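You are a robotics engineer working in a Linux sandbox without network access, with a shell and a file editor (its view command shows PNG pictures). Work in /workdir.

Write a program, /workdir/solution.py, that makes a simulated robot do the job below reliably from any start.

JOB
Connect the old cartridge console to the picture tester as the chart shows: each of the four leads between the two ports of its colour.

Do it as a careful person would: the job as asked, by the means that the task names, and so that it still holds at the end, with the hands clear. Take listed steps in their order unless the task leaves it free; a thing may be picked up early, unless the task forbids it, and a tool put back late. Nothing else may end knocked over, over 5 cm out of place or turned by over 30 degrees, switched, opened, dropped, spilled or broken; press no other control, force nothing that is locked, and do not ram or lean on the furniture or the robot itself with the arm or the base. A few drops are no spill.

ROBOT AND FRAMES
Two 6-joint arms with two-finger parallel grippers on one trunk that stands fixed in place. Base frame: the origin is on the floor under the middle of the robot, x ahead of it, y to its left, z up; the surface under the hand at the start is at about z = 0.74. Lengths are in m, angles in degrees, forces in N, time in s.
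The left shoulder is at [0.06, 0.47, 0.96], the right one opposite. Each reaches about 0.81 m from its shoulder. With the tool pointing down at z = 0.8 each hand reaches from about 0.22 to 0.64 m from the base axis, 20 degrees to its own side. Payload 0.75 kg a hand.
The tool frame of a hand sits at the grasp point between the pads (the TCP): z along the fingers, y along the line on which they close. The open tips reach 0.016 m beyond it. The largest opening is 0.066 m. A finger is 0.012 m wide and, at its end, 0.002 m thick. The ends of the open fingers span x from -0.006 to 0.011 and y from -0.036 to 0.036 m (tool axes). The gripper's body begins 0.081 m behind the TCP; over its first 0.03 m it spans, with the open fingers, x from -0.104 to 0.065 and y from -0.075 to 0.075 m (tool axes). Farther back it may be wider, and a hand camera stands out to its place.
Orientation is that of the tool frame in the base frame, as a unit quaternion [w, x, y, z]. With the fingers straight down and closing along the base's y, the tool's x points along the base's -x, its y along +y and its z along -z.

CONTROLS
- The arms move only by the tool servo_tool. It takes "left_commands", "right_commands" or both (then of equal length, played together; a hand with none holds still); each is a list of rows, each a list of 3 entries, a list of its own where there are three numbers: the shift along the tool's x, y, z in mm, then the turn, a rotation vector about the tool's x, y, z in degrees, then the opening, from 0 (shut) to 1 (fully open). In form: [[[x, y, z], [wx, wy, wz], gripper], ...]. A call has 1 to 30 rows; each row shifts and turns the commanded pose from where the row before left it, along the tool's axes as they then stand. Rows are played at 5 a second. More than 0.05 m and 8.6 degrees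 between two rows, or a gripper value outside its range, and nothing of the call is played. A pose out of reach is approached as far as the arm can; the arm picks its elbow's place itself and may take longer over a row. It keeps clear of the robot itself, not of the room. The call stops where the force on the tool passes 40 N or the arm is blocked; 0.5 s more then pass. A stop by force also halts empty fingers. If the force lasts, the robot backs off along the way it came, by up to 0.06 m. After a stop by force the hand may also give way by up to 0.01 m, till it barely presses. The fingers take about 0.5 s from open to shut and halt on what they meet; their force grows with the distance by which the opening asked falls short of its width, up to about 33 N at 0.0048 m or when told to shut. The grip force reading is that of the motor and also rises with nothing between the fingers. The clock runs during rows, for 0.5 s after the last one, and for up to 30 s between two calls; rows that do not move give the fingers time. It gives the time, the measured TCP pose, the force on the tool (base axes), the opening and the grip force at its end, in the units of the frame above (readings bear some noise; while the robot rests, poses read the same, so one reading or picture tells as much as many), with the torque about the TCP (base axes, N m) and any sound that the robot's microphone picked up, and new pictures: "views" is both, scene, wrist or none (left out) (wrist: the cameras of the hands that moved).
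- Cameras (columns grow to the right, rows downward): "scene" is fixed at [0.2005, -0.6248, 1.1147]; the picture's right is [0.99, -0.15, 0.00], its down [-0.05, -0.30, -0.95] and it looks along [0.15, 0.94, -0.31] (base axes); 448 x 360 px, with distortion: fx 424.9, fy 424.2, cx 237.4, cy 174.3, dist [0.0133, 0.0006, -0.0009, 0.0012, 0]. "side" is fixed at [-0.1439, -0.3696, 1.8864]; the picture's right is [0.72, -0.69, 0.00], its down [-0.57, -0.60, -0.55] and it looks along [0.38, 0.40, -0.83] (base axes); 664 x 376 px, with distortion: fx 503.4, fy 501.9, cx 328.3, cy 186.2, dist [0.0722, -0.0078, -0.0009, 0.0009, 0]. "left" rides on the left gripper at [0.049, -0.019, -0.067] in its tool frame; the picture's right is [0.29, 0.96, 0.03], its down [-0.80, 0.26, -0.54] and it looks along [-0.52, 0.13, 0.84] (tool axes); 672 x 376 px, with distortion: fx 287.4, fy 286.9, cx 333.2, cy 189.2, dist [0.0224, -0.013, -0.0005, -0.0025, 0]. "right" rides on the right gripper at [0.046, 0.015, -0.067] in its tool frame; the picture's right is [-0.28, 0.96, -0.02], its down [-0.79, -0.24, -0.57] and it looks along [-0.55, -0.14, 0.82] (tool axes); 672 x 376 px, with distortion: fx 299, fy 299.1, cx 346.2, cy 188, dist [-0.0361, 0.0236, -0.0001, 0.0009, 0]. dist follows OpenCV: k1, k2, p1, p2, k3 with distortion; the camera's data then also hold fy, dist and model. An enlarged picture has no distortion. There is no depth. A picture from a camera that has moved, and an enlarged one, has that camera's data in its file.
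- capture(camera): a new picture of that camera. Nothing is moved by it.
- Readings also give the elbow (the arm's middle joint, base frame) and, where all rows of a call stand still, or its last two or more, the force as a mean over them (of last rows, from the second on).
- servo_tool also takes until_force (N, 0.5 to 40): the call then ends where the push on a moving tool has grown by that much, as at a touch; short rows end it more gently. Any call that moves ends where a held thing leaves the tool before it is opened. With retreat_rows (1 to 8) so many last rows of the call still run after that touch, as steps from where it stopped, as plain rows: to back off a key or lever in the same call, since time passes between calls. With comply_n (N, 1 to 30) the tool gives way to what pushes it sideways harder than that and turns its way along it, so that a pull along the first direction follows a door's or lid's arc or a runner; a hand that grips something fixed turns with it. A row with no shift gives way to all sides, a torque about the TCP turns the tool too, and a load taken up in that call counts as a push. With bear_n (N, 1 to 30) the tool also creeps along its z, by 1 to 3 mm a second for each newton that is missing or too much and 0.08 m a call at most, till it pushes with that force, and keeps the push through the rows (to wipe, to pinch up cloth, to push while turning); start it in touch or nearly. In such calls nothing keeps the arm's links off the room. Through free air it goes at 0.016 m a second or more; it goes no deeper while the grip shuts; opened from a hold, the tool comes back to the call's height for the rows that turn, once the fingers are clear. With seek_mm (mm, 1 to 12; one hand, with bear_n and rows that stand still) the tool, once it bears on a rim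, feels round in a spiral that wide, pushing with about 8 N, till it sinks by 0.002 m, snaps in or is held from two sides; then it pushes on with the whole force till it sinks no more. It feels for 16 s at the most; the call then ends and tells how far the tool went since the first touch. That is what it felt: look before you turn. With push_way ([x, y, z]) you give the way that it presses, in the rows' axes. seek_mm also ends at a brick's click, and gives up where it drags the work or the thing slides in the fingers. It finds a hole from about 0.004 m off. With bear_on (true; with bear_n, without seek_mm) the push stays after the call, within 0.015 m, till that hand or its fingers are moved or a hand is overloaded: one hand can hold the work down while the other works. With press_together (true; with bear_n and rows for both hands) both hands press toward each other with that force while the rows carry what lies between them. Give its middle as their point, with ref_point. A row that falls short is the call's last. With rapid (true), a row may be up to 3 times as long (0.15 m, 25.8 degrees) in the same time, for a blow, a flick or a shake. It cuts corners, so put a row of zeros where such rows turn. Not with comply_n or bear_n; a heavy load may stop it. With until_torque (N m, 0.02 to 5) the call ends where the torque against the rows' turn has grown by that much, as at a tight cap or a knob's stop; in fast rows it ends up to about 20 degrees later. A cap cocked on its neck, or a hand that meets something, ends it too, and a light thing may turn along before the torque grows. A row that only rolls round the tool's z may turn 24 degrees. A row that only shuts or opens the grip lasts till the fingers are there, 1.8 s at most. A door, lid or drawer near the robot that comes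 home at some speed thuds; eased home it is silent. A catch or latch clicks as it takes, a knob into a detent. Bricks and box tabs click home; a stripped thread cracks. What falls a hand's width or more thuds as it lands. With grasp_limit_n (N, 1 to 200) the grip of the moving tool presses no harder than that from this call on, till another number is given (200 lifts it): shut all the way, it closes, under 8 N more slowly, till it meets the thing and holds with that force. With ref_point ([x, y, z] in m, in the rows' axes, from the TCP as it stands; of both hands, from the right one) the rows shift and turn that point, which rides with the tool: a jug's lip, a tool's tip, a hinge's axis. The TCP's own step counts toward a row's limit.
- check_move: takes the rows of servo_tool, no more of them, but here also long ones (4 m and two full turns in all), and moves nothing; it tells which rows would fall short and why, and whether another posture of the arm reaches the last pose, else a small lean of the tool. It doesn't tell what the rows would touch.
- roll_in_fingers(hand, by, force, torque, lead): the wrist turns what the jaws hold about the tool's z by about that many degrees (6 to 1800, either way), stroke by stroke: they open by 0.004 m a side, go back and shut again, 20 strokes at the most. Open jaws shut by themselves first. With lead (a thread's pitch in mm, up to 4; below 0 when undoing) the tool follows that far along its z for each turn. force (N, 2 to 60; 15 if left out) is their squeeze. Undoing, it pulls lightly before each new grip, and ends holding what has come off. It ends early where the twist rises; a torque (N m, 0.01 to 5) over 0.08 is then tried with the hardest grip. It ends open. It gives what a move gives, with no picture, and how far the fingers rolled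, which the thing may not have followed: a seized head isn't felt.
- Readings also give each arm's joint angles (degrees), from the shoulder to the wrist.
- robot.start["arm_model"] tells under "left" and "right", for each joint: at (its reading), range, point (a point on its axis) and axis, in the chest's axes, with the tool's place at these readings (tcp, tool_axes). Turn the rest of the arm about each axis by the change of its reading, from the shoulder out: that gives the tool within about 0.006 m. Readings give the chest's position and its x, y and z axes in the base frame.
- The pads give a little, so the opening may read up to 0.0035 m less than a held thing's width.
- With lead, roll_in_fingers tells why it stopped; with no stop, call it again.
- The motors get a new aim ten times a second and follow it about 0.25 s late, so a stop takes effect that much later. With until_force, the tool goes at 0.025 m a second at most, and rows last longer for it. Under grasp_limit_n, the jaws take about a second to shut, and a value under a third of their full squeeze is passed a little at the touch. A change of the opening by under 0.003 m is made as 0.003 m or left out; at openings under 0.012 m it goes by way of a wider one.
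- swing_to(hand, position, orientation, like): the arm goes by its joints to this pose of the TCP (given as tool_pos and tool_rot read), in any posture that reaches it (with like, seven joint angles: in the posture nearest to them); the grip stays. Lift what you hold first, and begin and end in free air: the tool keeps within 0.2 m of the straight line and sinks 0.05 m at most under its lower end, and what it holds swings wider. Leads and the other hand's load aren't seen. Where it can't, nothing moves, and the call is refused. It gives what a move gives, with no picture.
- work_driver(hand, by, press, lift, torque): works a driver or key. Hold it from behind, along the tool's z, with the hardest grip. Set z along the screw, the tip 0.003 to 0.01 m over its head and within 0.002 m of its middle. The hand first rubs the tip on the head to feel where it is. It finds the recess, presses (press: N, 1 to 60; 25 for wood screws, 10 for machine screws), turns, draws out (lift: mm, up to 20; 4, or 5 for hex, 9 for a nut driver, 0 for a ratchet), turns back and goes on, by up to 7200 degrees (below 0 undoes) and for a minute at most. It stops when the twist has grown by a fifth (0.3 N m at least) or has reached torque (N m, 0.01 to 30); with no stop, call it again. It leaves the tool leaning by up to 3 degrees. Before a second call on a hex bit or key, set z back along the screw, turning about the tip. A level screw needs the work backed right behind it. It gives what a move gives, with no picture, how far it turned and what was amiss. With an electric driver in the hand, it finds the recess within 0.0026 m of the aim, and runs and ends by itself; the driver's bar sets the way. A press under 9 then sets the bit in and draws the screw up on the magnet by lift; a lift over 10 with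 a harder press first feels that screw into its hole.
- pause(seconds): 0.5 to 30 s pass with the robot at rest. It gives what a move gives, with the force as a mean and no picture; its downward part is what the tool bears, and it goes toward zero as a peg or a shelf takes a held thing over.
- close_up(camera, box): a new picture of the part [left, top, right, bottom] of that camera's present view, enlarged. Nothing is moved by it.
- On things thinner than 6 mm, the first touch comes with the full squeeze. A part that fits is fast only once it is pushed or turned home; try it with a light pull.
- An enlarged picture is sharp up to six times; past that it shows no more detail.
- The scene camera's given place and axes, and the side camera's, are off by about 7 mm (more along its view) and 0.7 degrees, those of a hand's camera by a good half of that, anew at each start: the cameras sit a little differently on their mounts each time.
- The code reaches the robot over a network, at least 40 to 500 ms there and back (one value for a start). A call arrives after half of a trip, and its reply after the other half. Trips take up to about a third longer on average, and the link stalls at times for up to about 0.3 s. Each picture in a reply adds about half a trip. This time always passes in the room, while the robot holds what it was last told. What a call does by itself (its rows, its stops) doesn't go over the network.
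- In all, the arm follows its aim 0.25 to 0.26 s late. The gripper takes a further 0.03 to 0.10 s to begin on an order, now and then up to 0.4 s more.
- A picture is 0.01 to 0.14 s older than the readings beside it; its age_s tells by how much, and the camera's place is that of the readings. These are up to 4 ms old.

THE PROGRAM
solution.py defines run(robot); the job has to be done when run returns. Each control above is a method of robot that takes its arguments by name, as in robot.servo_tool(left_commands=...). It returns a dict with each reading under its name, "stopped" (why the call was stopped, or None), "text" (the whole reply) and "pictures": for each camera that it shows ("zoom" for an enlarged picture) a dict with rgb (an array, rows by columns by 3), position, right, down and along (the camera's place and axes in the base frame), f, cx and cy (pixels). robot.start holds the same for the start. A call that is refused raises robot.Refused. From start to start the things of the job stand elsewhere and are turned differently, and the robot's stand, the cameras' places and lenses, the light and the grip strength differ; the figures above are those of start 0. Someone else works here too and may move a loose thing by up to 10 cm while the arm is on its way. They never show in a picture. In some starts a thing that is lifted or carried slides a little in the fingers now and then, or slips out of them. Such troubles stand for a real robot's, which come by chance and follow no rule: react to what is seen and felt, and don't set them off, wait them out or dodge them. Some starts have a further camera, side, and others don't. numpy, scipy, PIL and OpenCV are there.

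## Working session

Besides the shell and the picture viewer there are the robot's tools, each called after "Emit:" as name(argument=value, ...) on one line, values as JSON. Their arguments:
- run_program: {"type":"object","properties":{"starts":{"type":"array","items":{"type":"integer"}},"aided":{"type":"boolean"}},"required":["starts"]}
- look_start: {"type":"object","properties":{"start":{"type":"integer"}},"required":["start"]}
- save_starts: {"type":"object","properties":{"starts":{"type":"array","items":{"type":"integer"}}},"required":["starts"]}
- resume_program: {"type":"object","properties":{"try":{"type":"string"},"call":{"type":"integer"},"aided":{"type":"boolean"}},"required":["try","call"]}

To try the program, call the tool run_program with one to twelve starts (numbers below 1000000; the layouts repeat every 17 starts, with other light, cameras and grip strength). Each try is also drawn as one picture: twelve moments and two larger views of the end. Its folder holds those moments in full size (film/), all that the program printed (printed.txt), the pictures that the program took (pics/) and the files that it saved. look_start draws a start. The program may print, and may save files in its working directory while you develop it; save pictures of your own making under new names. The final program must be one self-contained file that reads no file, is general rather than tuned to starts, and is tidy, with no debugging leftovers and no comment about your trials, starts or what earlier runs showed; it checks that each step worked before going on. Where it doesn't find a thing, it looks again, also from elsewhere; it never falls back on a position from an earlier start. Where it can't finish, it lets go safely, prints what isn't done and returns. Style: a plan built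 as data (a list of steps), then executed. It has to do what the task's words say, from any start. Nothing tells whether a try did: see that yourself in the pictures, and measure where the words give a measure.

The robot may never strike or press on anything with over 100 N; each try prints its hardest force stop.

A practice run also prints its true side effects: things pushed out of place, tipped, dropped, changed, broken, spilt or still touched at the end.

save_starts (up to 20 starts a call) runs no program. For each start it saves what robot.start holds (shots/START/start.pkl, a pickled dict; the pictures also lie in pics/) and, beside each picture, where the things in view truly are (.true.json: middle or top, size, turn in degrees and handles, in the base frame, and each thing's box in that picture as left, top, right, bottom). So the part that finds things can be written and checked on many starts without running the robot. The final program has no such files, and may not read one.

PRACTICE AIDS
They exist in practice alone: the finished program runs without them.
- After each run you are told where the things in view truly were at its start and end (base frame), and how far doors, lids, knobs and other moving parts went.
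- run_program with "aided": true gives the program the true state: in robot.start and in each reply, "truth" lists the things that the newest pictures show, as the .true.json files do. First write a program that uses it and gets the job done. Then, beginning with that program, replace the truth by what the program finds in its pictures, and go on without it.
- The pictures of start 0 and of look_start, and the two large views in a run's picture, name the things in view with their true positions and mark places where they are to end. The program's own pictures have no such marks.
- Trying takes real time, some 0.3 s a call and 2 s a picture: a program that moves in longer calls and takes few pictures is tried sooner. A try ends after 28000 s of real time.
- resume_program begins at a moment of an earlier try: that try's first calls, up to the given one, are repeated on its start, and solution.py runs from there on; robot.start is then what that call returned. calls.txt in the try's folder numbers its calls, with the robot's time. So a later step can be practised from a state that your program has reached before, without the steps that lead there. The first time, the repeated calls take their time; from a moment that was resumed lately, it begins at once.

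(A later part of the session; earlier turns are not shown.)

Emit:
run_program(starts=[1003,2008,3013,4019,5014,60013,70012,80014,123456,234567,345678,456789])

```text
start 1003: the program ran to its end; ended at 1011 s after 852 calls; force stops 0; side effects: none; picture: runs/060_start1003/film.png
truly, at the start (base frame, m): red lead middle [0.257, 0.157, 0.742]; red plug middle [0.259, 0.441, 0.745], turned 0.0 degrees; red plug middle [0.255, -0.126, 0.745], turned 0.0 degrees; black lead middle [0.322, 0.216, 0.742]; black plug middle [0.345, 0.488, 0.745], turned 18.0 degrees; black plug middle [0.297, -0.063, 0.745], turned -6.0 degrees; yellow lead middle [0.331, 0.152, 0.743]; yellow plug middle [0.328, 0.435, 0.745], turned 0.0 degrees; yellow plug middle [0.334, -0.131, 0.745], turned 1.0 degrees; white lead middle [0.381, 0.189, 0.742]; white plug middle [0.391, 0.472, 0.745], turned -2.0 degrees; white plug middle [0.371, -0.095, 0.745], turned -2.0 degrees; picture tester middle [0.465, -0.009, 0.782], turned -83.0 degrees; old cartridge console middle [0.465, 0.316, 0.786], turned -82.0 degrees; wiring chart middle [0.663, 0.103, 0.881], turned -91.0 degrees
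truly, at the end (base frame, m): red lead middle [0.282, 0.138, 0.755]; red plug middle [0.405, 0.244, 0.775], turned -83.0 degrees; red plug middle [0.395, 0.004, 0.775], turned 102.0 degrees; black lead middle [0.349, 0.142, 0.753]; black plug middle [0.391, 0.379, 0.775], turned -82.0 degrees; black plug middle [0.414, -0.094, 0.775], turned 99.0 degrees; yellow lead middle [0.33, 0.14, 0.751]; yellow plug middle [0.398, 0.322, 0.775], turned -84.0 degrees; yellow plug middle [0.403, -0.039, 0.776], turned -75.0 degrees; white lead middle [0.298, 0.127, 0.755]; white plug middle [0.402, 0.283, 0.775], turned -81.0 degrees; white plug middle [0.388, 0.043, 0.775], turned -78.0 degrees; old cartridge console middle [0.466, 0.318, 0.786], turned -84.0 degrees
truly, parts that move: light switch rocker turns from -7 (shut) to 7 (open) degrees: 7 at the start, 7 to 7 on the way, 7 at the end

start 2008: the program ran to its end; ended at 1117 s after 868 calls; force stops 0; side effects: none; picture: runs/060_start2008/film.png
truly, at the start (base frame, m): red lead middle [0.332, -0.021, 0.741]; red plug middle [0.387, 0.256, 0.744], turned -11.0 degrees; red plug middle [0.277, -0.299, 0.744], turned -11.0 degrees; black lead middle [0.357, -0.147, 0.742]; black plug middle [0.358, 0.135, 0.745], turned -7.0 degrees; black plug middle [0.352, -0.428, 0.744], turned -1.0 degrees; yellow lead middle [0.354, -0.148, 0.741]; yellow plug middle [0.41, 0.13, 0.744], turned -11.0 degrees; yellow plug middle [0.3, -0.425, 0.744], turned -11.0 degrees; white lead middle [0.388, -0.083, 0.743]; white plug middle [0.438, 0.196, 0.744], turned -12.0 degrees; white plug middle [0.324, -0.357, 0.744], turned 170.0 degrees; picture tester middle [0.498, -0.245, 0.78],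 turned -111.0 degrees; old cartridge console middle [0.523, 0.002, 0.784], turned -108.0 degrees
truly, at the end (base frame, m): red lead middle [0.346, -0.052, 0.751]; red plug middle [0.44, -0.034, 0.773], turned -109.0 degrees; red plug middle [0.449, -0.197, 0.774], turned 70.0 degrees; black lead middle [0.373, -0.107, 0.752]; black plug middle [0.486, 0.092, 0.773], turned -107.0 degrees; black plug middle [0.414, -0.29, 0.774], turned 70.0 degrees; yellow lead middle [0.36, -0.137, 0.751]; yellow plug middle [0.466, 0.038, 0.773], turned -105.0 degrees; yellow plug middle [0.433, -0.238, 0.775], turned 57.0 degrees; white lead middle [0.376, -0.07, 0.755]; white plug middle [0.453, 0.002, 0.774], turned -110.0 degrees; white plug middle [0.461, -0.161, 0.773], turned -108.0 degrees; picture tester middle [0.5, -0.248, 0.78], turned -110.0 degrees
connect tester white: the port is not where it was

start 3013: the program ran to its end; ended at 1014 s after 823 calls; force stops 0; side effects: none; picture: runs/060_start3013/film.png
truly, at the start (base frame, m): red lead middle [0.297, 0.018, 0.739]; red plug middle [0.279, 0.301, 0.743], turned 3.0 degrees; red plug middle [0.314, -0.265, 0.743], turned 3.0 degrees; black lead middle [0.357, 0.083, 0.741]; black plug middle [0.349, 0.361, 0.743], turned 1.0 degrees; black plug middle [0.351, -0.195, 0.743], turned -1.0 degrees; yellow lead middle [0.352, -0.044, 0.74]; yellow plug middle [0.358, 0.237, 0.743], turned 2.0 degrees; yellow plug middle [0.339, -0.325, 0.743], turned 0.0 degrees; white lead middle [0.444, -0.012, 0.739]; white plug middle [0.411, 0.27, 0.743], turned 7.0 degrees; white plug middle [0.476, -0.294, 0.743], turned 7.0 degrees; picture tester middle [0.523, -0.086, 0.779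], turned -77.0 degrees; old cartridge console middle [0.523, 0.175, 0.784], turned -89.0 degrees; wiring chart middle [0.711, 0.049, 0.88], turned -86.0 degrees
truly, at the end (base frame, m): red lead middle [0.324, 0.011, 0.751]; red plug middle [0.455, 0.109, 0.772], turned -86.0 degrees; red plug middle [0.448, -0.073, 0.773], turned 102.0 degrees; black lead middle [0.38, 0.046, 0.755]; black plug middle [0.455, 0.248, 0.773], turned -88.0 degrees; black plug middle [0.472, -0.173, 0.773], turned 103.0 degrees; yellow lead middle [0.358, 0.015, 0.752]; yellow plug middle [0.455, 0.189, 0.774], turned 98.0 degrees; yellow plug middle [0.459, -0.118, 0.774], turned -69.0 degrees; white lead middle [0.372, -0.007, 0.752]; white plug middle [0.456, 0.149, 0.772], turned -101.0 degrees; white plug middle [0.438, -0.035, 0.772], turned 112.0 degrees; old cartridge console middle [0.524, 0.177, 0.784], turned -90.0 degrees
connect console yellow: stopped in row 1 (left hand): the held thing left the tool; the commanded pose is now the measured one
connect console yellow: no yellow plug is to be seen
connect console yellow: the plug does not snap in

start 4019: the program ran to its end; ended at 1100 s after 895 calls; force stops 0; side effects: none; picture: runs/060_start4019/film.png
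truly, at the start (base frame, m): red lead middle [0.271, 0.061, 0.74]; red plug middle [0.259, 0.344, 0.743], turned 2.0 degrees; red plug middle [0.283, -0.221, 0.743], turned 2.0 degrees; black lead middle [0.37, -0.059, 0.74]; black plug middle [0.317, 0.218, 0.743], turned 11.0 degrees; black plug middle [0.422, -0.336, 0.743], turned 7.0 degrees; yellow lead middle [0.411, 0.068, 0.743]; yellow plug middle [0.444, 0.345, 0.743], turned 173.0 degrees; yellow plug middle [0.362, -0.207, 0.743], turned -6.0 degrees; white lead middle [0.401, 0.005, 0.74]; white plug middle [0.368, 0.285, 0.743], turned 8.0 degrees; white plug middle [0.444, -0.274, 0.743], turned 8.0 degrees; old cartridge console middle [0.51, 0.162, 0.783], turned -87.0 degrees; picture tester middle [0.498, -0.113, 0.778], turned -87.0 degrees; wiring chart middle [0.706, 0.009, 0.868], turned -87.0 degrees
truly, at the end (base frame, m): red lead middle [0.316, 0.04, 0.755]; red plug middle [0.441, 0.108, 0.773], turned -98.0 degrees; red plug middle [0.431, -0.095, 0.772], turned 99.0 degrees; black lead middle [0.387, -0.001, 0.749]; black plug middle [0.442, 0.241, 0.772], turned -87.0 degrees; black plug middle [0.444, -0.193, 0.773], turned 93.0 degrees; yellow lead middle [0.377, 0.055, 0.75]; yellow plug middle [0.442, 0.185, 0.772], turned 90.0 degrees; yellow plug middle [0.437, -0.139, 0.772], turned -80.0 degrees; white lead middle [0.365, -0.009, 0.752]; white plug middle [0.441, 0.147, 0.772], turned 92.0 degrees; white plug middle [0.426, -0.058, 0.772], turned 95.0 degrees; old cartridge console middle [0.507, 0.173, 0.783], turned -91.0 degrees
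count_plugs console : no red plug is to be seen
count_plugs console : no red plug is to be seen
count_plugs console : no red plug is to be seen
connect console red: no red plug is to be seen

start 5014: the program ran to its end; ended at 860 s after 698 calls; force stops 0; side effects: none; picture: runs/060_start5014/film.png
truly, at the start (base frame, m): red lead middle [0.261, 0.017, 0.737]; red plug middle [0.237, 0.299, 0.74], turned 5.0 degrees; red plug middle [0.285, -0.265, 0.74], turned 5.0 degrees; black lead middle [0.305, -0.025, 0.737]; black plug middle [0.286, 0.258, 0.74], turned 4.0 degrees; black plug middle [0.324, -0.308, 0.74], turned 4.0 degrees; yellow lead middle [0.34, 0.015, 0.737]; yellow plug middle [0.317, 0.297, 0.74], turned 5.0 degrees; yellow plug middle [0.363, -0.267, 0.74], turned 5.0 degrees; white lead middle [0.393, 0.036, 0.737]; white plug middle [0.383, 0.319, 0.74], turned 2.0 degrees; white plug middle [0.403, -0.248, 0.74], turned 2.0 degrees; old cartridge console middle [0.469, 0.17, 0.78], turned -83.0 degrees; picture tester middle [0.489, -0.143, 0.776], turned -90.0 degrees; wiring chart middle [0.671, 0.037, 0.872], turned -83.0 degrees
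truly, at the end (base frame, m): red lead middle [0.309, -0.01, 0.751]; red plug middle [0.41, 0.1, 0.77], turned -86.0 degrees; red plug middle [0.42, -0.115, 0.771], turned 90.0 degrees; black lead middle [0.33, -0.001, 0.747]; black plug middle [0.398, 0.235, 0.769], turned -81.0 degrees; black plug middle [0.422, -0.216, 0.77], turned 89.0 degrees; yellow lead middle [0.339, 0.02, 0.746]; yellow plug middle [0.403, 0.178, 0.77], turned -87.0 degrees; yellow plug middle [0.42, -0.161, 0.771], turned -83.0 degrees; white lead middle [0.332, -0.004, 0.753]; white plug middle [0.407, 0.139, 0.77], turned -82.0 degrees; white plug middle [0.419, -0.077, 0.769], turned -92.0 degrees; old cartridge console middle [0.471, 0.172, 0.78], turned -85.0 degrees; picture tester middle [0.487, -0.145, 0.776], turned -89.0 degrees

start 60013: the program ran to its end; ended at 1153 s after 837 calls; force stops 0; side effects: none; picture: runs/060_start60013/film.png
truly, at the start (base frame, m): red lead middle [0.238, -0.036, 0.745]; red plug middle [0.256, 0.247, 0.748], turned -4.0 degrees; red plug middle [0.221, -0.318, 0.748], turned -4.0 degrees; black lead middle [0.288, -0.028, 0.745]; black plug middle [0.299, 0.255, 0.748], turned -2.0 degrees; black plug middle [0.278, -0.312, 0.748], turned -2.0 degrees; yellow lead middle [0.333, -0.107, 0.745]; yellow plug middle [0.312, 0.175, 0.748], turned 5.0 degrees; yellow plug middle [0.358, -0.389, 0.748], turned 4.0 degrees; white lead middle [0.371, -0.007, 0.745]; white plug middle [0.387, 0.272, 0.748], turned -6.0 degrees; white plug middle [0.33, -0.28, 0.748], turned -25.0 degrees; old cartridge console middle [0.458, 0.051, 0.787], turned -92.0 degrees; picture tester middle [0.445, -0.195, 0.783], turned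 -83.0 degrees; wiring chart middle [0.642, -0.02, 0.884], turned -93.0 degrees; light switch rocker middle [0.722, -0.496, 1.195], turned to 7.0 degrees (shut -7.0, open 7.0)
truly, at the end (base frame, m): red lead middle [0.287, -0.108, 0.757]; red plug middle [0.387, 0.002, 0.777], turned 87.0 degrees; red plug middle [0.378, -0.18, 0.777], turned 98.0 degrees; black lead middle [0.308, -0.073, 0.754]; black plug middle [0.404, 0.132, 0.776], turned -92.0 degrees; black plug middle [0.395, -0.277, 0.777], turned 98.0 degrees; yellow lead middle [0.322, -0.127, 0.757]; yellow plug middle [0.397, 0.076, 0.776], turned -91.0 degrees; yellow plug middle [0.385, -0.224, 0.778], turned 90.0 degrees; white lead middle [0.325, -0.115, 0.751]; white plug middle [0.392, 0.039, 0.777], turned -99.0 degrees; white plug middle [0.269, -0.339, 0.748], turned 50.0 degrees; picture tester middle [0.448, -0.199, 0.783], turned -80.0 degrees; light switch rocker middle [0.722, -0.496, 1.195], turned to 7.0 degrees (shut -7.0, open 7.0)
truly, parts that move: light switch rocker turns from -7 (shut) to 7 (open) degrees: 7 at the start, 7 to 7 on the way, 7 at the end
connect tester white: the plug is not where it was
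connect tester white: the plug is not where it was
connect tester white: the plug is not where it was
connect tester white: the plug is not where it was
connect tester white: the plug is not where it was
connect tester white: the plug is not where it was
Not done: the white lead is not connected to the tester.

start 70012: the program ran to its end; ended at 1000 s after 756 calls; force stops 0; side effects: none; picture: runs/060_start70012/film.png
truly, at the start (base frame, m): red lead middle [0.294, 0.101, 0.749]; red plug middle [0.267, 0.383, 0.752], turned 5.0 degrees; red plug middle [0.32, -0.181, 0.752], turned 5.0 degrees; black lead middle [0.333, 0.031, 0.749]; black plug middle [0.316, 0.314, 0.752], turned 3.0 degrees; black plug middle [0.351, -0.252, 0.752], turned 3.0 degrees; yellow lead middle [0.381, 0.124, 0.749]; yellow plug middle [0.356, 0.406, 0.752], turned 5.0 degrees; yellow plug middle [0.406, -0.158, 0.752], turned 5.0 degrees; white lead middle [0.415, 0.121, 0.749]; white plug middle [0.389, 0.403, 0.752], turned 5.0 degrees; white plug middle [0.44, -0.162, 0.752], turned 5.0 degrees; picture tester middle [0.536, -0.012, 0.787], turned -84.0 degrees; old cartridge console middle [0.492, 0.295, 0.791], turned -85.0 degrees; wiring chart middle [0.72, 0.134, 0.883], turned -86.0 degrees
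truly, at the end (base frame, m): red lead middle [0.322, 0.107, 0.759]; red plug middle [0.423, 0.236, 0.78], turned -87.0 degrees; red plug middle [0.466, 0.007, 0.782], turned -74.0 degrees; black lead middle [0.384, 0.13, 0.761]; black plug middle [0.425, 0.37, 0.78], turned -81.0 degrees; black plug middle [0.479, -0.092, 0.782], turned 91.0 degrees; yellow lead middle [0.377, 0.13, 0.756]; yellow plug middle [0.423, 0.313, 0.781], turned 91.0 degrees; yellow plug middle [0.471, -0.037, 0.781], turned 93.0 degrees; white lead middle [0.376, 0.107, 0.759]; white plug middle [0.424, 0.274, 0.78], turned -87.0 degrees; white plug middle [0.461, 0.045, 0.78], turned -106.0 degrees; old cartridge console middle [0.49, 0.3, 0.791], turned -91.0 degrees

start 80014: the program ran to its end; ended at 1076 s after 784 calls; force stops 1, the hardest at 40 N; side effects: none; picture: runs/060_start80014/film.png
truly, at the start (base frame, m): red lead middle [0.266, 0.069, 0.748]; red plug middle [0.246, 0.351, 0.751], turned 4.0 degrees; red plug middle [0.285, -0.214, 0.751], turned 4.0 degrees; black lead middle [0.299, 0.102, 0.748]; black plug middle [0.283, 0.385, 0.751], turned 3.0 degrees; black plug middle [0.315, -0.182, 0.751], turned 3.0 degrees; yellow lead middle [0.382, -0.013, 0.748]; yellow plug middle [0.343, 0.267, 0.751], turned 8.0 degrees; yellow plug middle [0.423, -0.293, 0.751], turned 8.0 degrees; white lead middle [0.428, 0.07, 0.748]; white plug middle [0.415, 0.353, 0.751], turned 0.0 degrees; white plug middle [0.442, -0.212, 0.751], turned 3.0 degrees; old cartridge console middle [0.485, 0.204, 0.79], turned -81.0 degrees; picture tester middle [0.506, -0.038, 0.786], turned -86.0 degrees; wiring chart middle [0.691, 0.083, 0.889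], turned -87.0 degrees
truly, at the end (base frame, m): red lead middle [0.317, 0.051, 0.758]; red plug middle [0.431, 0.133, 0.78], turned -82.0 degrees; red plug middle [0.438, -0.015, 0.779], turned 97.0 degrees; black lead middle [0.323, 0.082, 0.758]; black plug middle [0.413, 0.266, 0.779], turned -79.0 degrees; black plug middle [0.447, -0.113, 0.779], turned -86.0 degrees; yellow lead middle [0.363, 0.01, 0.758]; yellow plug middle [0.42, 0.209, 0.78], turned -80.0 degrees; yellow plug middle [0.443, -0.058, 0.78], turned 90.0 degrees; white lead middle [0.357, 0.075, 0.765]; white plug middle [0.426, 0.171, 0.779], turned -87.0 degrees; white plug middle [0.436, 0.024, 0.78], turned 94.0 degrees; old cartridge console middle [0.487, 0.207, 0.79], turned -82.0 degrees

start 123456: the program ran to its end; ended at 1132 s after 900 calls; force stops 0; side effects: none; picture: runs/060_start123456/film.png
truly, at the start (base frame, m): red lead middle [0.332, -0.021, 0.741]; red plug middle [0.387, 0.256, 0.744], turned -11.0 degrees; red plug middle [0.277, -0.299, 0.744], turned -11.0 degrees; black lead middle [0.357, -0.147, 0.742]; black plug middle [0.358, 0.135, 0.745], turned -7.0 degrees; black plug middle [0.352, -0.428, 0.744], turned -1.0 degrees; yellow lead middle [0.354, -0.148, 0.741]; yellow plug middle [0.41, 0.13, 0.744], turned -11.0 degrees; yellow plug middle [0.3, -0.425, 0.744], turned -11.0 degrees; white lead middle [0.388, -0.083, 0.743]; white plug middle [0.438, 0.196, 0.744], turned -12.0 degrees; white plug middle [0.324, -0.357, 0.744], turned 170.0 degrees; picture tester middle [0.498, -0.245, 0.78], turned -111.0 degrees; old cartridge console middle [0.523, 0.002, 0.784], turned -108.0 degrees; wiring chart middle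 [0.713, -0.116, 0.868], turned -95.0 degrees; light switch rocker middle [0.755, -0.567, 1.192], turned to 7.0 degrees (shut -7.0, open 7.0)
truly, at the end (base frame, m): red lead middle [0.346, -0.049, 0.75]; red plug middle [0.436, -0.031, 0.774], turned -109.0 degrees; red plug middle [0.445, -0.198, 0.773], turned 73.0 degrees; black lead middle [0.372, -0.11, 0.753]; black plug middle [0.484, 0.094, 0.774], turned -108.0 degrees; black plug middle [0.413, -0.292, 0.774], turned 70.0 degrees; yellow lead middle [0.36, -0.139, 0.751]; yellow plug middle [0.464, 0.041, 0.773], turned -105.0 degrees; yellow plug middle [0.431, -0.24, 0.775], turned 54.0 degrees; white lead middle [0.381, -0.075, 0.76]; white plug middle [0.451, 0.004, 0.774], turned -110.0 degrees; white plug middle [0.459, -0.162, 0.773], turned 77.0 degrees; picture tester middle [0.498, -0.249, 0.78], turned -110.0 degrees
truly, parts that move: light switch rocker turns from -7 (shut) to 7 (open) degrees: 7 at the start, 7 to 7 on the way, 7 at the end
connect tester white: the port is not where it was

start 234567: the program ran to its end; ended at 1232 s after 792 calls; force stops 0; side effects: none; picture: runs/060_start234567/film.png
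truly, at the start (base frame, m): red lead middle [0.337, 0.176, 0.748]; red plug middle [0.361, 0.457, 0.75], turned -6.0 degrees; red plug middle [0.308, -0.104, 0.75], turned -5.0 degrees; black lead middle [0.334, 0.035, 0.748]; black plug middle [0.38, 0.313, 0.75], turned -19.0 degrees; black plug middle [0.307, -0.247, 0.75], turned -5.0 degrees; yellow lead middle [0.406, 0.172, 0.747]; yellow plug middle [0.426, 0.455, 0.75], turned -4.0 degrees; yellow plug middle [0.387, -0.111, 0.75], turned -4.0 degrees; white lead middle [0.454, 0.149, 0.747]; white plug middle [0.485, 0.431, 0.75], turned -6.0 degrees; white plug middle [0.423, -0.133, 0.75], turned -6.0 degrees; picture tester middle [0.535, -0.07, 0.786], turned -89.0 degrees; old cartridge console middle [0.546, 0.247, 0.791], turned -87.0 degrees; wiring chart middle [0.728, 0.09, 0.888], turned -92.0 degrees
truly, at the end (base frame, m): red lead middle [0.374, 0.116, 0.759]; red plug middle [0.479, 0.179, 0.78], turned -85.0 degrees; red plug middle [0.467, -0.042, 0.78], turned 88.0 degrees; black lead middle [0.396, 0.083, 0.758]; black plug middle [0.476, 0.316, 0.78], turned -81.0 degrees; black plug middle [0.47, -0.144, 0.781], turned 90.0 degrees; yellow lead middle [0.384, 0.119, 0.759]; yellow plug middle [0.476, 0.258, 0.78], turned -89.0 degrees; yellow plug middle [0.468, -0.087, 0.78], turned -89.0 degrees; white lead middle [0.377, 0.124, 0.76]; white plug middle [0.478, 0.219, 0.779], turned -84.0 degrees; white plug middle [0.465, -0.003, 0.779], turned -88.0 degrees; old cartridge console middle [0.544, 0.248, 0.791], turned -89.0 degrees
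truly, parts that move: light switch rocker turns from -7 (shut) to 7 (open) degrees: 7 at the start, 7 to 7 on the way, 7 at the end

start 345678: the program ran to its end; ended at 831 s after 728 calls; force stops 0; side effects: none; picture: runs/060_start345678/film.png
truly, at the start (base frame, m): red lead middle [0.257, 0.157, 0.742]; red plug middle [0.259, 0.441, 0.745], turned 0.0 degrees; red plug middle [0.255, -0.126, 0.745], turned 0.0 degrees; black lead middle [0.322, 0.216, 0.742]; black plug middle [0.345, 0.488, 0.745], turned 18.0 degrees; black plug middle [0.297, -0.063, 0.745], turned -6.0 degrees; yellow lead middle [0.331, 0.152, 0.743]; yellow plug middle [0.328, 0.436, 0.745], turned 0.0 degrees; yellow plug middle [0.334, -0.131, 0.745], turned 1.0 degrees; white lead middle [0.381, 0.189, 0.742]; white plug middle [0.391, 0.472, 0.745], turned -2.0 degrees; white plug middle [0.371, -0.095, 0.745], turned -2.0 degrees; picture tester middle [0.465, -0.009, 0.782], turned -83.0 degrees; old cartridge console middle [0.465, 0.316, 0.786], turned -82.0 degrees; wiring chart middle [0.663, 0.103, 0.881], turned -91.0 degrees
truly, at the end (base frame, m): red lead middle [0.28, 0.136, 0.753]; red plug middle [0.405, 0.242, 0.775], turned -83.0 degrees; red plug middle [0.392, 0.0, 0.776], turned 97.0 degrees; black lead middle [0.349, 0.138, 0.754]; black plug middle [0.389, 0.377, 0.775], turned -80.0 degrees; black plug middle [0.415, -0.098, 0.775], turned 101.0 degrees; yellow lead middle [0.327, 0.14, 0.751]; yellow plug middle [0.395, 0.32, 0.775], turned -84.0 degrees; yellow plug middle [0.402, -0.044, 0.776], turned -71.0 degrees; white lead middle [0.289, 0.153, 0.756]; white plug middle [0.4, 0.281, 0.775], turned -81.0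 degrees; white plug middle [0.382, 0.037, 0.775], turned -71.0 degrees; old cartridge console middle [0.464, 0.317, 0.786], turned -83.0 degrees

start 456789: the program ran to its end; ended at 942 s after 687 calls; force stops 0; side effects: none; picture: runs/060_start456789/film.png
truly, at the start (base frame, m): red lead middle [0.261, 0.017, 0.737]; red plug middle [0.237, 0.299, 0.74], turned 5.0 degrees; red plug middle [0.285, -0.265, 0.74], turned 5.0 degrees; black lead middle [0.305, -0.025, 0.737]; black plug middle [0.286, 0.258, 0.74], turned 4.0 degrees; black plug middle [0.324, -0.308, 0.74], turned 4.0 degrees; yellow lead middle [0.34, 0.015, 0.737]; yellow plug middle [0.317, 0.297, 0.74], turned 5.0 degrees; yellow plug middle [0.363, -0.267, 0.74], turned 5.0 degrees; white lead middle [0.393, 0.036, 0.737]; white plug middle [0.383, 0.319, 0.74], turned 2.0 degrees; white plug middle [0.403, -0.248, 0.74], turned 2.0 degrees; old cartridge console middle [0.469, 0.17, 0.78], turned -83.0 degrees; picture tester middle [0.489, -0.143, 0.776], turned -90.0 degrees; wiring chart middle [0.671, 0.037, 0.872], turned -83.0 degrees
truly, at the end (base frame, m): red lead middle [0.302, -0.013, 0.753]; red plug middle [0.415, 0.098, 0.77], turned -83.0 degrees; red plug middle [0.422, -0.112, 0.77], turned 89.0 degrees; black lead middle [0.331, -0.005, 0.747]; black plug middle [0.398, 0.232, 0.769], turned -79.0 degrees; black plug middle [0.421, -0.213, 0.77], turned 89.0 degrees; yellow lead middle [0.333, 0.025, 0.75]; yellow plug middle [0.405, 0.175, 0.77], turned -85.0 degrees; yellow plug middle [0.421, -0.157, 0.77], turned -89.0 degrees; white lead middle [0.327, 0.024, 0.753]; white plug middle [0.409, 0.136, 0.77], turned -84.0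 degrees; white plug middle [0.422, -0.074, 0.769], turned -89.0 degrees; old cartridge console middle [0.473, 0.171, 0.78], turned -83.0 degrees; picture tester middle [0.489, -0.143, 0.776], turned -90.0 degrees
```

```bash
cd /workdir && cp -r src src_v8 && cp solution.py solution_v8.py && cat src/a_head.py src/b_vision.py
```

```text
"""Connect the cartridge console to the picture tester with the four coloured leads.

The right hand serves the tester and the left hand the console. A hand measures fingertips, plug
and port with its own camera, so the errors of the arm's readings cancel out.
Lengths are in metres unless multiplied by MM.
"""
import re
from collections import namedtuple
from contextlib import suppress
from itertools import combinations, islice, product

import cv2
import numpy as np
from scipy.ndimage import maximum_filter1d, median_filter
from scipy.spatial.transform import Rotation

MM = 1e-3
X, Y, Z = np.eye(3)

HAND_FOR = {"tester": "right", "console": "left"}
# Ports along each front panel, in mm to the left of its middle.
PORTS = {"tester": {"white": 72, "red": 32, "yellow": -14, "black": -72},
         "console": {"black": 70, "yellow": 10, "white": -30, "red": -70}}
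RING, RING_INSIDE, HOLE, BLACK_RING = 8.52 * MM, 5.38 * MM, 4.5 * MM, 9.02 * MM
PORT_HEIGHT = 35 * MM
# Mixes of R, G and B in which each colour is brighter than its surroundings.
CHANNEL = {"red": (1, -1, 0), "yellow": (.5, .5, -1), "white": (.1, .3, .6), "black": (-.8, -.2, 0)}

# A plug's frame lies at its shoulder, with x along the metal barrel.
RADIUS = 6.03 * MM
BARREL = dict.fromkeys(CHANNEL, 7.85 * MM) | {"black": 9.55 * MM}
PLUG_WIDTH = (7.5 * MM, 11.2 * MM)       # what the gripper may read when shut on a plug
# Distances behind the shoulder, and the plug's radius there.
PROFILE = MM * np.array([[0, 27, 31, 31.5, 41], [6.03, 6.03, 5, 4.1, 2.6]])
# Edges of a fingertip in mm: their two ends, and the side on which the finger is not.
FINGER_EDGES = [((6, 2, 14), (10.8, 10.4, -8), (1, 1, 0)), ((5, 0.7, 16), (-5, 0.7, 16), (0, 0, 1)),
                ((-6.5, 1.3, 14), (-10.3, 1.3, -8), (-1, 0, 0))]

SURFACE = 0.74       # rough height of the table, good enough to aim a camera
TILT = 35            # lean of the hand over a plug, at which its camera sees the port
# Places of a plug's tip in mm from its port: on the way there, with the port in view, and to try for its mouth.
FAR, MIDWAY, NEAR = (-30, 0, 70), (-20, 0, 35), (-11, 0, 14)
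MOUTH_SPOTS = [(0, -0.7), (0, -0.7), (0, -1.7), (0, 0.3), (0, -0.7)]
ROLL, TWIST = 9, 12  # degrees by which a plug is rocked to work it into its port
PLUG_OPENING, SNUG_OPENING = 0.36, 0.21
SPRING = np.array([0.008, 0.015, 0, 0, 0, 0.25])      # how far a plug may shift and turn when it is put down
TRAVEL_HEIGHT = 0.86
PUSH = 9             # N, about what a device bears before it slides
SHOVE = 0.025        # how far a device may be slid back to make room for the hand
STROKES, TRIES, ROUNDS = 20, 3, 2


class Setback(Exception):
    """A step did not work out and may be tried again."""


# ---------------------------------------------------------------- geometry

def unit(v):
    return v / np.linalg.norm(v, axis=-1, keepdims=True)


def rotation(vector):
    return cv2.Rodrigues(np.array(vector, float))[0]


def turn(axis, degrees):
    return rotation(axis * np.radians(degrees))


def rotation_vector(R):
    return Rotation.from_matrix(R).as_rotvec()


def angle_about(axis, a, b):
    """The turn about axis, in radians, that carries direction a to direction b."""
    return np.arctan2(axis @ np.cross(a, b), a @ b - (a @ axis) * (b @ axis))


class Pose:
    """A frame: its origin p and its axes, the columns of R."""

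    def __init__(self, p=(0, 0, 0), R=np.eye(3)):
        self.p, self.R = np.array(p, float), R

    def __matmul__(self, other):
        return Pose(self.at(other.p), self.R @ other.R)

    def at(self, points):
        return self.p + np.asarray(points) @ self.R.T

    def local(self, points):
        return (np.asarray(points) - self.p) @ self.R

    def inverse(self):
        return Pose(-self.p @ self.R, self.R.T)

    def moved(self, shift, spin=(0, 0, 0)):
        return Pose(self.p + shift, rotation(spin) @ self.R)

    def way_to(self, other):
        return np.r_[other.p - self.p, rotation_vector(other.R @ self.R.T)]

    def heading(self):
        return np.degrees(angle_about(Z, X, self.R[:, 0]))

    def level(self):
        return Pose(self.p, turn(Z, self.heading()))


class Chain:
    """Kinematics of one arm, with the elbow up. bend, 1 or -1, is the way in which the wrist is bent."""

    JOINTS = [0, 1, 3, 4, 5, 6]

    def __init__(self, model, chest):
        self.home = np.radians(model["at"])[self.JOINTS]
        self.limits = np.array(model["range"])[self.JOINTS]
        self.axes = unit(np.array(model["axis"], float)[self.JOINTS])
        self.points = np.array(model["point"])[self.JOINTS] + chest
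        self.tool = Pose(model["tcp"] + chest, rotation(rotation_vector(np.transpose(model["tool_axes"]))))
        self.zero = self.posture(np.zeros(6))

    def posture(self, q):
        """The tool's pose, the joints' axes and a point on each."""
        link, axes, points = Pose(), [], []
        for axis, point, angle in zip(self.axes, self.points, q - self.home):
            axes.append(link.R @ axis)
            points.append(link.at(point))
            R = rotation(axis * angle)
            link = link @ Pose(point - R @ point, R)
        return link @ self.tool, np.array(axes), np.array(points)

    def pose(self, q):
        return self.posture(q)[0]

    def jacobian(self, q, point):
        """Shift and turn of a point of the tool for each radian of each joint."""
        tool, axes, points = self.posture(q)
        return np.c_[np.cross(axes, tool.at(point) - points), axes].T

    def joints(self, pose, bend):
        """Joint angles for a pose; beyond reach, those of the stretched arm."""
        tool, axes, (base, shoulder, elbow, _, wrist, _) = self.zero
        goal = pose.at(tool.local(wrist))
        q = np.zeros(6)
        q[0] = angle_about(axes[0], wrist - base, goal - base)
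        span = rotation(-axes[0] * q[0]) @ (goal - base) + base - shoulder
        upper, fore = elbow - shoulder, wrist - elbow
        cosine = (span @ span - upper @ upper - fore @ fore) / (2 * np.linalg.norm(upper) * np.linalg.norm(fore))
        q[2] = np.arccos(np.clip(cosine, -1, 1)) - angle_about(axes[2], upper, fore)
        q[1] = angle_about(axes[1], upper + rotation(axes[2] * q[2]) @ fore, span)
        rest = pose.R @ tool.R.T
        for axis, angle in zip(axes[:3], q):
            rest = rotation(-axis * angle) @ rest
        q[4] = bend * np.arccos(np.clip(axes[5] @ rest @ axes[5], -1, 1))
        q[3] = angle_about(axes[3], rotation(axes[4] * q[4]) @ axes[5], rest @ axes[5])
        rest = rotation(-axes[4] * q[4]) @ rotation(-axes[3] * q[3]) @ rest
        q[5] = angle_about(axes[5], axes[4], rest @ axes[4])
        return q

    def leeway(self, way, bends=(1, -1)):
        """Degrees left, on a way through poses, to a joint's limit, a straight elbow or a straight wrist."""
        def left(bend):
            q = np.degrees(np.unwrap([self.joints(pose, bend) for pose in way], axis=0))
            room = np.minimum(q - self.limits[:, 0], self.limits[:, 1] - q)
            room[:, [3, 5]] *= np.abs(np.sin(np.radians(q[:, [4]])))
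            return min(room.min(), q[:, 2].min() - 20, np.abs(q[:, 4]).min() - 6)
        return max(map(left, bends))


# Boxes round the parts of a hand in the tool frame: three for the fingers, then rail, camera, motor and wrist.
HAND_BOXES = MM * np.array([[(-6, -15, -15), (6, 15, 16)], [(-17, -26, -45), (17, 26, -15)],
                            [(-27, -38, -67), (27, 38, -45)], [(-30, -76, -95), (30, 76, -67)],
                            [(30, -30, -105), (69, 30, -64)], [(-108, -25, -130), (-30, 25, -92)],
                            [(-35, -40, -240), (35, 40, -95)]])
HAND_POINTS = np.array([point for box in HAND_BOXES for point in
                        product(*(np.linspace(low, high, int((high - low) / 0.04) + 2) for low, high in box.T))])
FINGERTIP = Z * 16 * MM
PLATE_EDGE = 0.18
ROBOT_PLATE = np.array([[(-1, -1, 0), (PLATE_EDGE, 1, 0.838)]])
# Boxes in the frame of a device's panel: its body first, then the chart behind it and the cartridge.
CHART = [(160, -110, -100), (300, 110, 250)]
BOXES = {"tester": MM * np.array([[(0, -107, -100), (103, 107, 48)], CHART]),
         "console": MM * np.array([[(0, -107, -100), (103, 107, 27)], CHART, [(66, -49, 0), (82, 49, 57)]])}
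PLUG_BOX = MM * np.array([[(-45, -3, -100), (0, 3, 3)]])


def distance(points, boxes):
    """The least distance between points and boxes, negative if a point is inside."""
    beyond = np.maximum(boxes[:, :1] - points, points - boxes[:, 1:])
    return np.min(np.linalg.norm(np.maximum(beyond, 0), axis=-1) + np.minimum(beyond.max(-1), 0))


def facing(heading, tilt):
    """The tool's axes with its camera side toward the heading and its fingers tilted that way."""
    return turn(Z, heading) @ turn(Y, -tilt) @ turn(X, 180)


def grip_pose(tilt, roll=0, flip=0):
    """The tool's pose in the frame of a plug that it takes from the table."""
    R = facing(0, tilt) @ turn(Z, flip)
    corners = MM * np.array([[-6, 0, 16], [6, 0, 16]]) @ R.T
    place = [-12 * MM - corners[:, 0].max(), 0, -RADIUS - corners[:, 2].min()]
    return Pose(R=turn(X, roll)) @ Pose(place, R)


# ---------------------------------------------------------------- fitting outlines to pictures

Edge = namedtuple("Edge", "colour points along outward")
Fit = namedtuple("Fit", "pose share count")


class Picture:
    """An undistorted picture, with the camera's place corrected by mount (camera axes)."""

    def __init__(self, shot, mount):
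        self.rgb = shot["rgb"].astype(np.float32)
        self.size = np.array(self.rgb.shape[1::-1])
        self.f, self.centre = shot["f"], np.array([shot["cx"], shot["cy"]])
        R = rotation(rotation_vector(np.c_[shot["right"], shot["down"], shot["along"]]))
        self.camera = Pose(shot["position"] + R @ mount, R)
        self.clear = np.pad(np.ones(self.size[::-1] - 6, np.float32), 3)
        self.gradients = {}

    def project(self, points):
        local = self.camera.local(points)
        return local[..., :2] / np.maximum(local[..., 2:], MM) * self.f + self.centre

    def hide(self, points):
        """Disregard the part of the picture that a convex thing covers."""
        corners = np.clip(self.project(points), -5000, 5000).round().astype(np.int32)
        cv2.fillConvexPoly(self.clear, cv2.convexHull(corners), 0)

    def sees(self, points):
        pixels = self.project(points)
        return sample(self.clear, pixels.reshape(-1, *pixels.shape[-2:])).reshape(pixels.shape[:-1]) == 1

    def gradient(self, colour, blur):
        """The gradient of a colour's channel without smooth shading, in units of the picture's noise."""
        if (colour, blur) not in self.gradients:
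            channel = self.rgb @ np.float32(CHANNEL[colour])
            band = cv2.GaussianBlur(channel, (0, 0), blur) - cv2.GaussianBlur(channel, (0, 0), 3 * blur)
            slope = np.dstack(np.gradient(band)[::-1])
            self.gradients[colour, blur] = slope / (3 * np.median(np.linalg.norm(slope, axis=2)) + 0.3 / blur)
        return self.gradients[colour, blur]

    def direction(self, colour, blur):
        """The gradient's direction, fading out where there is no edge."""
        slope = self.gradient(colour, blur)
        return slope / np.sqrt(1 + np.sum(slope ** 2, 2, keepdims=True))

    def trace(self, edge):
        """An edge's pixels and its outward normals there."""
        pixels = self.project(edge.points)
        normals = unit(self.project(edge.points + edge.along * 1e-4) - pixels)[..., ::-1] * (1, -1)
        outward = self.project(edge.points + edge.outward * 1e-4) - pixels
        return pixels, normals * np.sign(np.sum(normals * outward, -1, keepdims=True))


def sample(image, pixels, interpolation=cv2.INTER_LINEAR):
    return cv2.remap(image, pixels.astype(np.float32), None, interpolation)


def panel_outline(device, plugged, length=0):
    """The rings round the ports, and so much of the plugs in them. A panel's frame has x into the device and z up."""
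    angles = np.linspace(0, 2 * np.pi, 48, endpoint=False)[:, None]

    def edges(pose, eye):
        for colour, place in PORTS[device].items():
            middle = pose.at(Y * place * MM)
            side = unit(np.cross(pose.R[:, 0], eye - middle))
            outward = np.cos(angles) * side + np.sin(angles) * np.cross(side, pose.R[:, 0])
            along = np.roll(outward, 12, 0)
            part = slice(25 if colour in plugged else 48)
            radius = BLACK_RING if colour == "black" else RING
            yield Edge(colour, middle + outward[part] * radius, along[part], outward[part])
            if colour != "black" and colour not in plugged:
                radius = HOLE if colour == "white" else RING_INSIDE
                yield Edge(colour, middle + outward[::2] * radius, along[::2], -outward[::2])
            if colour in plugged and length:
                yield from islice(plug_outline(colour, length)(Pose(middle, pose.R), eye), 2)
    return edges


def plug_outline(colour, length):
    """So much of a plug's two sides, and its shoulder."""
    behind = np.linspace(1.5 * MM, length, 24)[:, None]
    radius = np.interp(behind, *PROFILE)
    angles = np.radians(np.linspace(-60, 60, 17))[:, None]

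    def edges(pose, eye):
        axis = pose.R[:, 0]
        side = np.cross(axis, eye - pose.p)
        sine = radius / np.linalg.norm(side)
        side = unit(side)
        top = np.cross(side, axis)
        for sign in (1, -1):
            outward = sign * side * np.sqrt(1 - sine ** 2) + top * sine
            yield Edge(colour, pose.p - behind * axis + radius * outward, axis, outward)
        # Seen from the front, only the thin barrel of the black plug leaves the far rim in sight.
        rim = -top if colour == "black" and axis @ (eye - pose.p) > 0 else top
        yield Edge(colour, pose.p + (RADIUS - 0.4 * MM) * (np.cos(angles) * rim + np.sin(angles) * side),
                   np.cos(angles) * side - np.sin(angles) * rim, axis)
    return edges


def finger_outline(width):
    """The ends of both fingers, in the tool frame."""
    def edges(pose, eye):
        for sign in (1, -1):
            for start, end, outward in FINGER_EDGES:
                line = np.linspace(start, end, 16) * MM + Y * width / 2
                points = pose.at(line * (1, sign, 1))
                yield Edge("black", points, unit(points[1] - points[0]), pose.R @ np.multiply(outward, (1, sign, 1)))
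    return edges


def finger_hulls(width):
    """Corners of each finger in the tool frame."""
    finger = MM * np.array([(6.5, 0, 16.5), (6.5, 2, 16.5), (-6.5, 0, 16.5), (20, 0, -45), (20, 25, -45),
                            (-17, 0, -45), (-17, 25, -45)]) + Y * width / 2
    return finger, finger * (1, -1, 1)


def plug_hull(length):
    """Points round so much of a plug, in its frame."""
    rim = np.array([turn(X, degrees) @ Y for degrees in range(0, 360, 20)])
    return np.vstack([rim * 4.5 * MM + X * 6 * MM, rim * 6.4 * MM, rim * 6.4 * MM - X * length])


def agreement(picture, edge, shifts=np.zeros((1, 2)), blur=1.5):
    """How well the picture's gradients match an edge, for each shift in pixels."""
    pixels, normals = picture.trace(edge)
    found = sample(picture.direction(edge.colour, blur), pixels[:, None] + shifts)
    return -np.einsum("psk,pk->s", found, normals)


def search(picture, outline, guess, reach, scales=(1,), turns=(0,)):
    """The guess, shifted by up to reach, scaled and turned in the picture so that it matches best."""
    camera = picture.camera
    sight = guess.p - camera.p
    pixel = sight @ camera.R[:, 2] / picture.f
    blur = max(1.5, round(reach / pixel / 25))
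    steps = np.linspace(-1, 1, int(reach / pixel / blur) * 2 + 1) * reach / pixel
    shifts = np.array(list(product(steps, steps)))
    matches = []
    for scale, degrees in product(scales, turns):
        pose = Pose(camera.p + sight * scale, turn(unit(sight), degrees) @ guess.R)
        scores = sum(agreement(picture, edge, shifts, blur) for edge in outline(pose, camera.p))
        matches.append((scores.max(), pose.moved(camera.R[:, :2] @ shifts[scores.argmax()] * pixel * scale)))
    return max(matches, key=lambda match: match[0])[1]


def nearest_edges(picture, edge, reach, blur):
    """Where the picture has an edge near each point of the given one, its normal and its weight."""
    pixels, normals = picture.trace(edge)
    steps = np.arange(-reach - 0.5, reach + 0.51, 0.5)
    slopes = sample(picture.gradient(edge.colour, blur), pixels[:, None] + steps[:, None] * normals[:, None],
                    cv2.INTER_CUBIC)
    fall = -np.einsum("psk,pk->ps", slopes, normals)
    square = fall > 0.85 * np.linalg.norm(slopes, axis=2)
    peaks = (fall[:, 1:-1] >= fall[:, :-2]) & (fall[:, 1:-1] > fall[:, 2:]) & square[:, 1:-1]
    best = np.argmax(fall[:, 1:-1] * peaks * np.exp(-0.5 * (steps[1:-1] / reach) ** 2), 1) + 1
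    before, peak, after = (fall[np.arange(len(fall)), best + i] for i in (-1, 0, 1))
    offsets = steps[best] + np.clip(0.25 * (before - after) / np.minimum(before - 2 * peak + after, -1e-6), -1, 1)
    return pixels + offsets[:, None] * normals, normals, np.clip(peak - 0.6, 0, 1) * peaks.any(1)


def outermost_edges(picture, edge, reach, blur):
    """As nearest_edges, but for a step of either sign, or the end of a shading, beyond which the picture is even."""
    pixels, normals = picture.trace(edge)
    steps, rows = np.arange(-reach - 3, 1.5 * reach + 9, 0.5), np.arange(len(pixels))
    strip = sample(cv2.GaussianBlur(picture.rgb, (0, 0), min(blur, 0.8)),
                   pixels[:, None] + steps[:, None] * normals[:, None], cv2.INTER_CUBIC)
    slopes = median_filter(np.gradient(strip, 0.5, axis=1), (9, 1, 1))
    size = np.linalg.norm(slopes, axis=2)
    contrast = size[:, 6:-17] / (maximum_filter1d(size, 11, axis=1)[:, 18:-5] + 0.5)
    best = contrast.argmax(1) + 6
    peak = size[rows, best] + 1e-6
    faded = (steps > steps[best, None]) & (maximum_filter1d(size, 5, axis=1, origin=-2) < peak[:, None] / 2)
    end = faded.argmax(1)
    shading = np.clip(np.sum(slopes[rows, end - 9] * slopes[rows, best], 1) / peak ** 2, 0, 1)
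    offsets = steps[end] - 1.4 + 2.6 * shading ** 2
    return pixels + offsets[:, None] * normals, normals, np.clip(contrast.max(1) - 0.5, 0, 1) * faded.any(1)


def refine(picture, outline, pose, guess, spread, finder=nearest_edges):
    """Fit an outline to the edges near it. spread is how far the pose may lie from the guess."""
    eye = picture.camera.p

    def points(pose):
        return np.vstack([edge.points for edge in outline(pose, eye)])

    def errors(pose):
        return np.r_[np.sum((picture.project(points(pose)) - found) * normals, 1), guess.way_to(pose) / spread]

    enlarged = np.linalg.norm(pose.p - eye) / picture.f < 0.17 * MM
    for reach, blur in [(9, 2)] * int(enlarged) + [(4, 1.5), (2.5, 1), (2, 1)]:
        parts = [finder(picture, edge, reach, blur) for edge in outline(pose, eye)]
        found, normals, weights = map(np.concatenate, zip(*parts))
        visible = picture.sees(points(pose))
        for tolerance in reach / np.arange(1, 5):
            error = errors(pose)
            J = np.array([errors(pose.moved(step[:3], step[3:])) - error for step in np.eye(6) * 1e-6]) / 1e-6
            trust = np.r_[weights * visible / (1 + (error[:-6] / tolerance) ** 2) ** 2, np.ones(6)]
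            pose = pose.moved(*np.split(-np.linalg.solve(J * trust @ J.T, J * trust @ error), 2))
    good = visible & (weights > 0.3) & (np.abs(errors(pose)[:-6]) < 1.5)
    DBG.update(xy=picture.project(points(pose)), good=good, visible=visible, err=errors(pose)[:-6], found=found, normals=normals)  #DEV
    return Fit(pose, good.sum() / max(visible.sum(), 1), good.sum())
```

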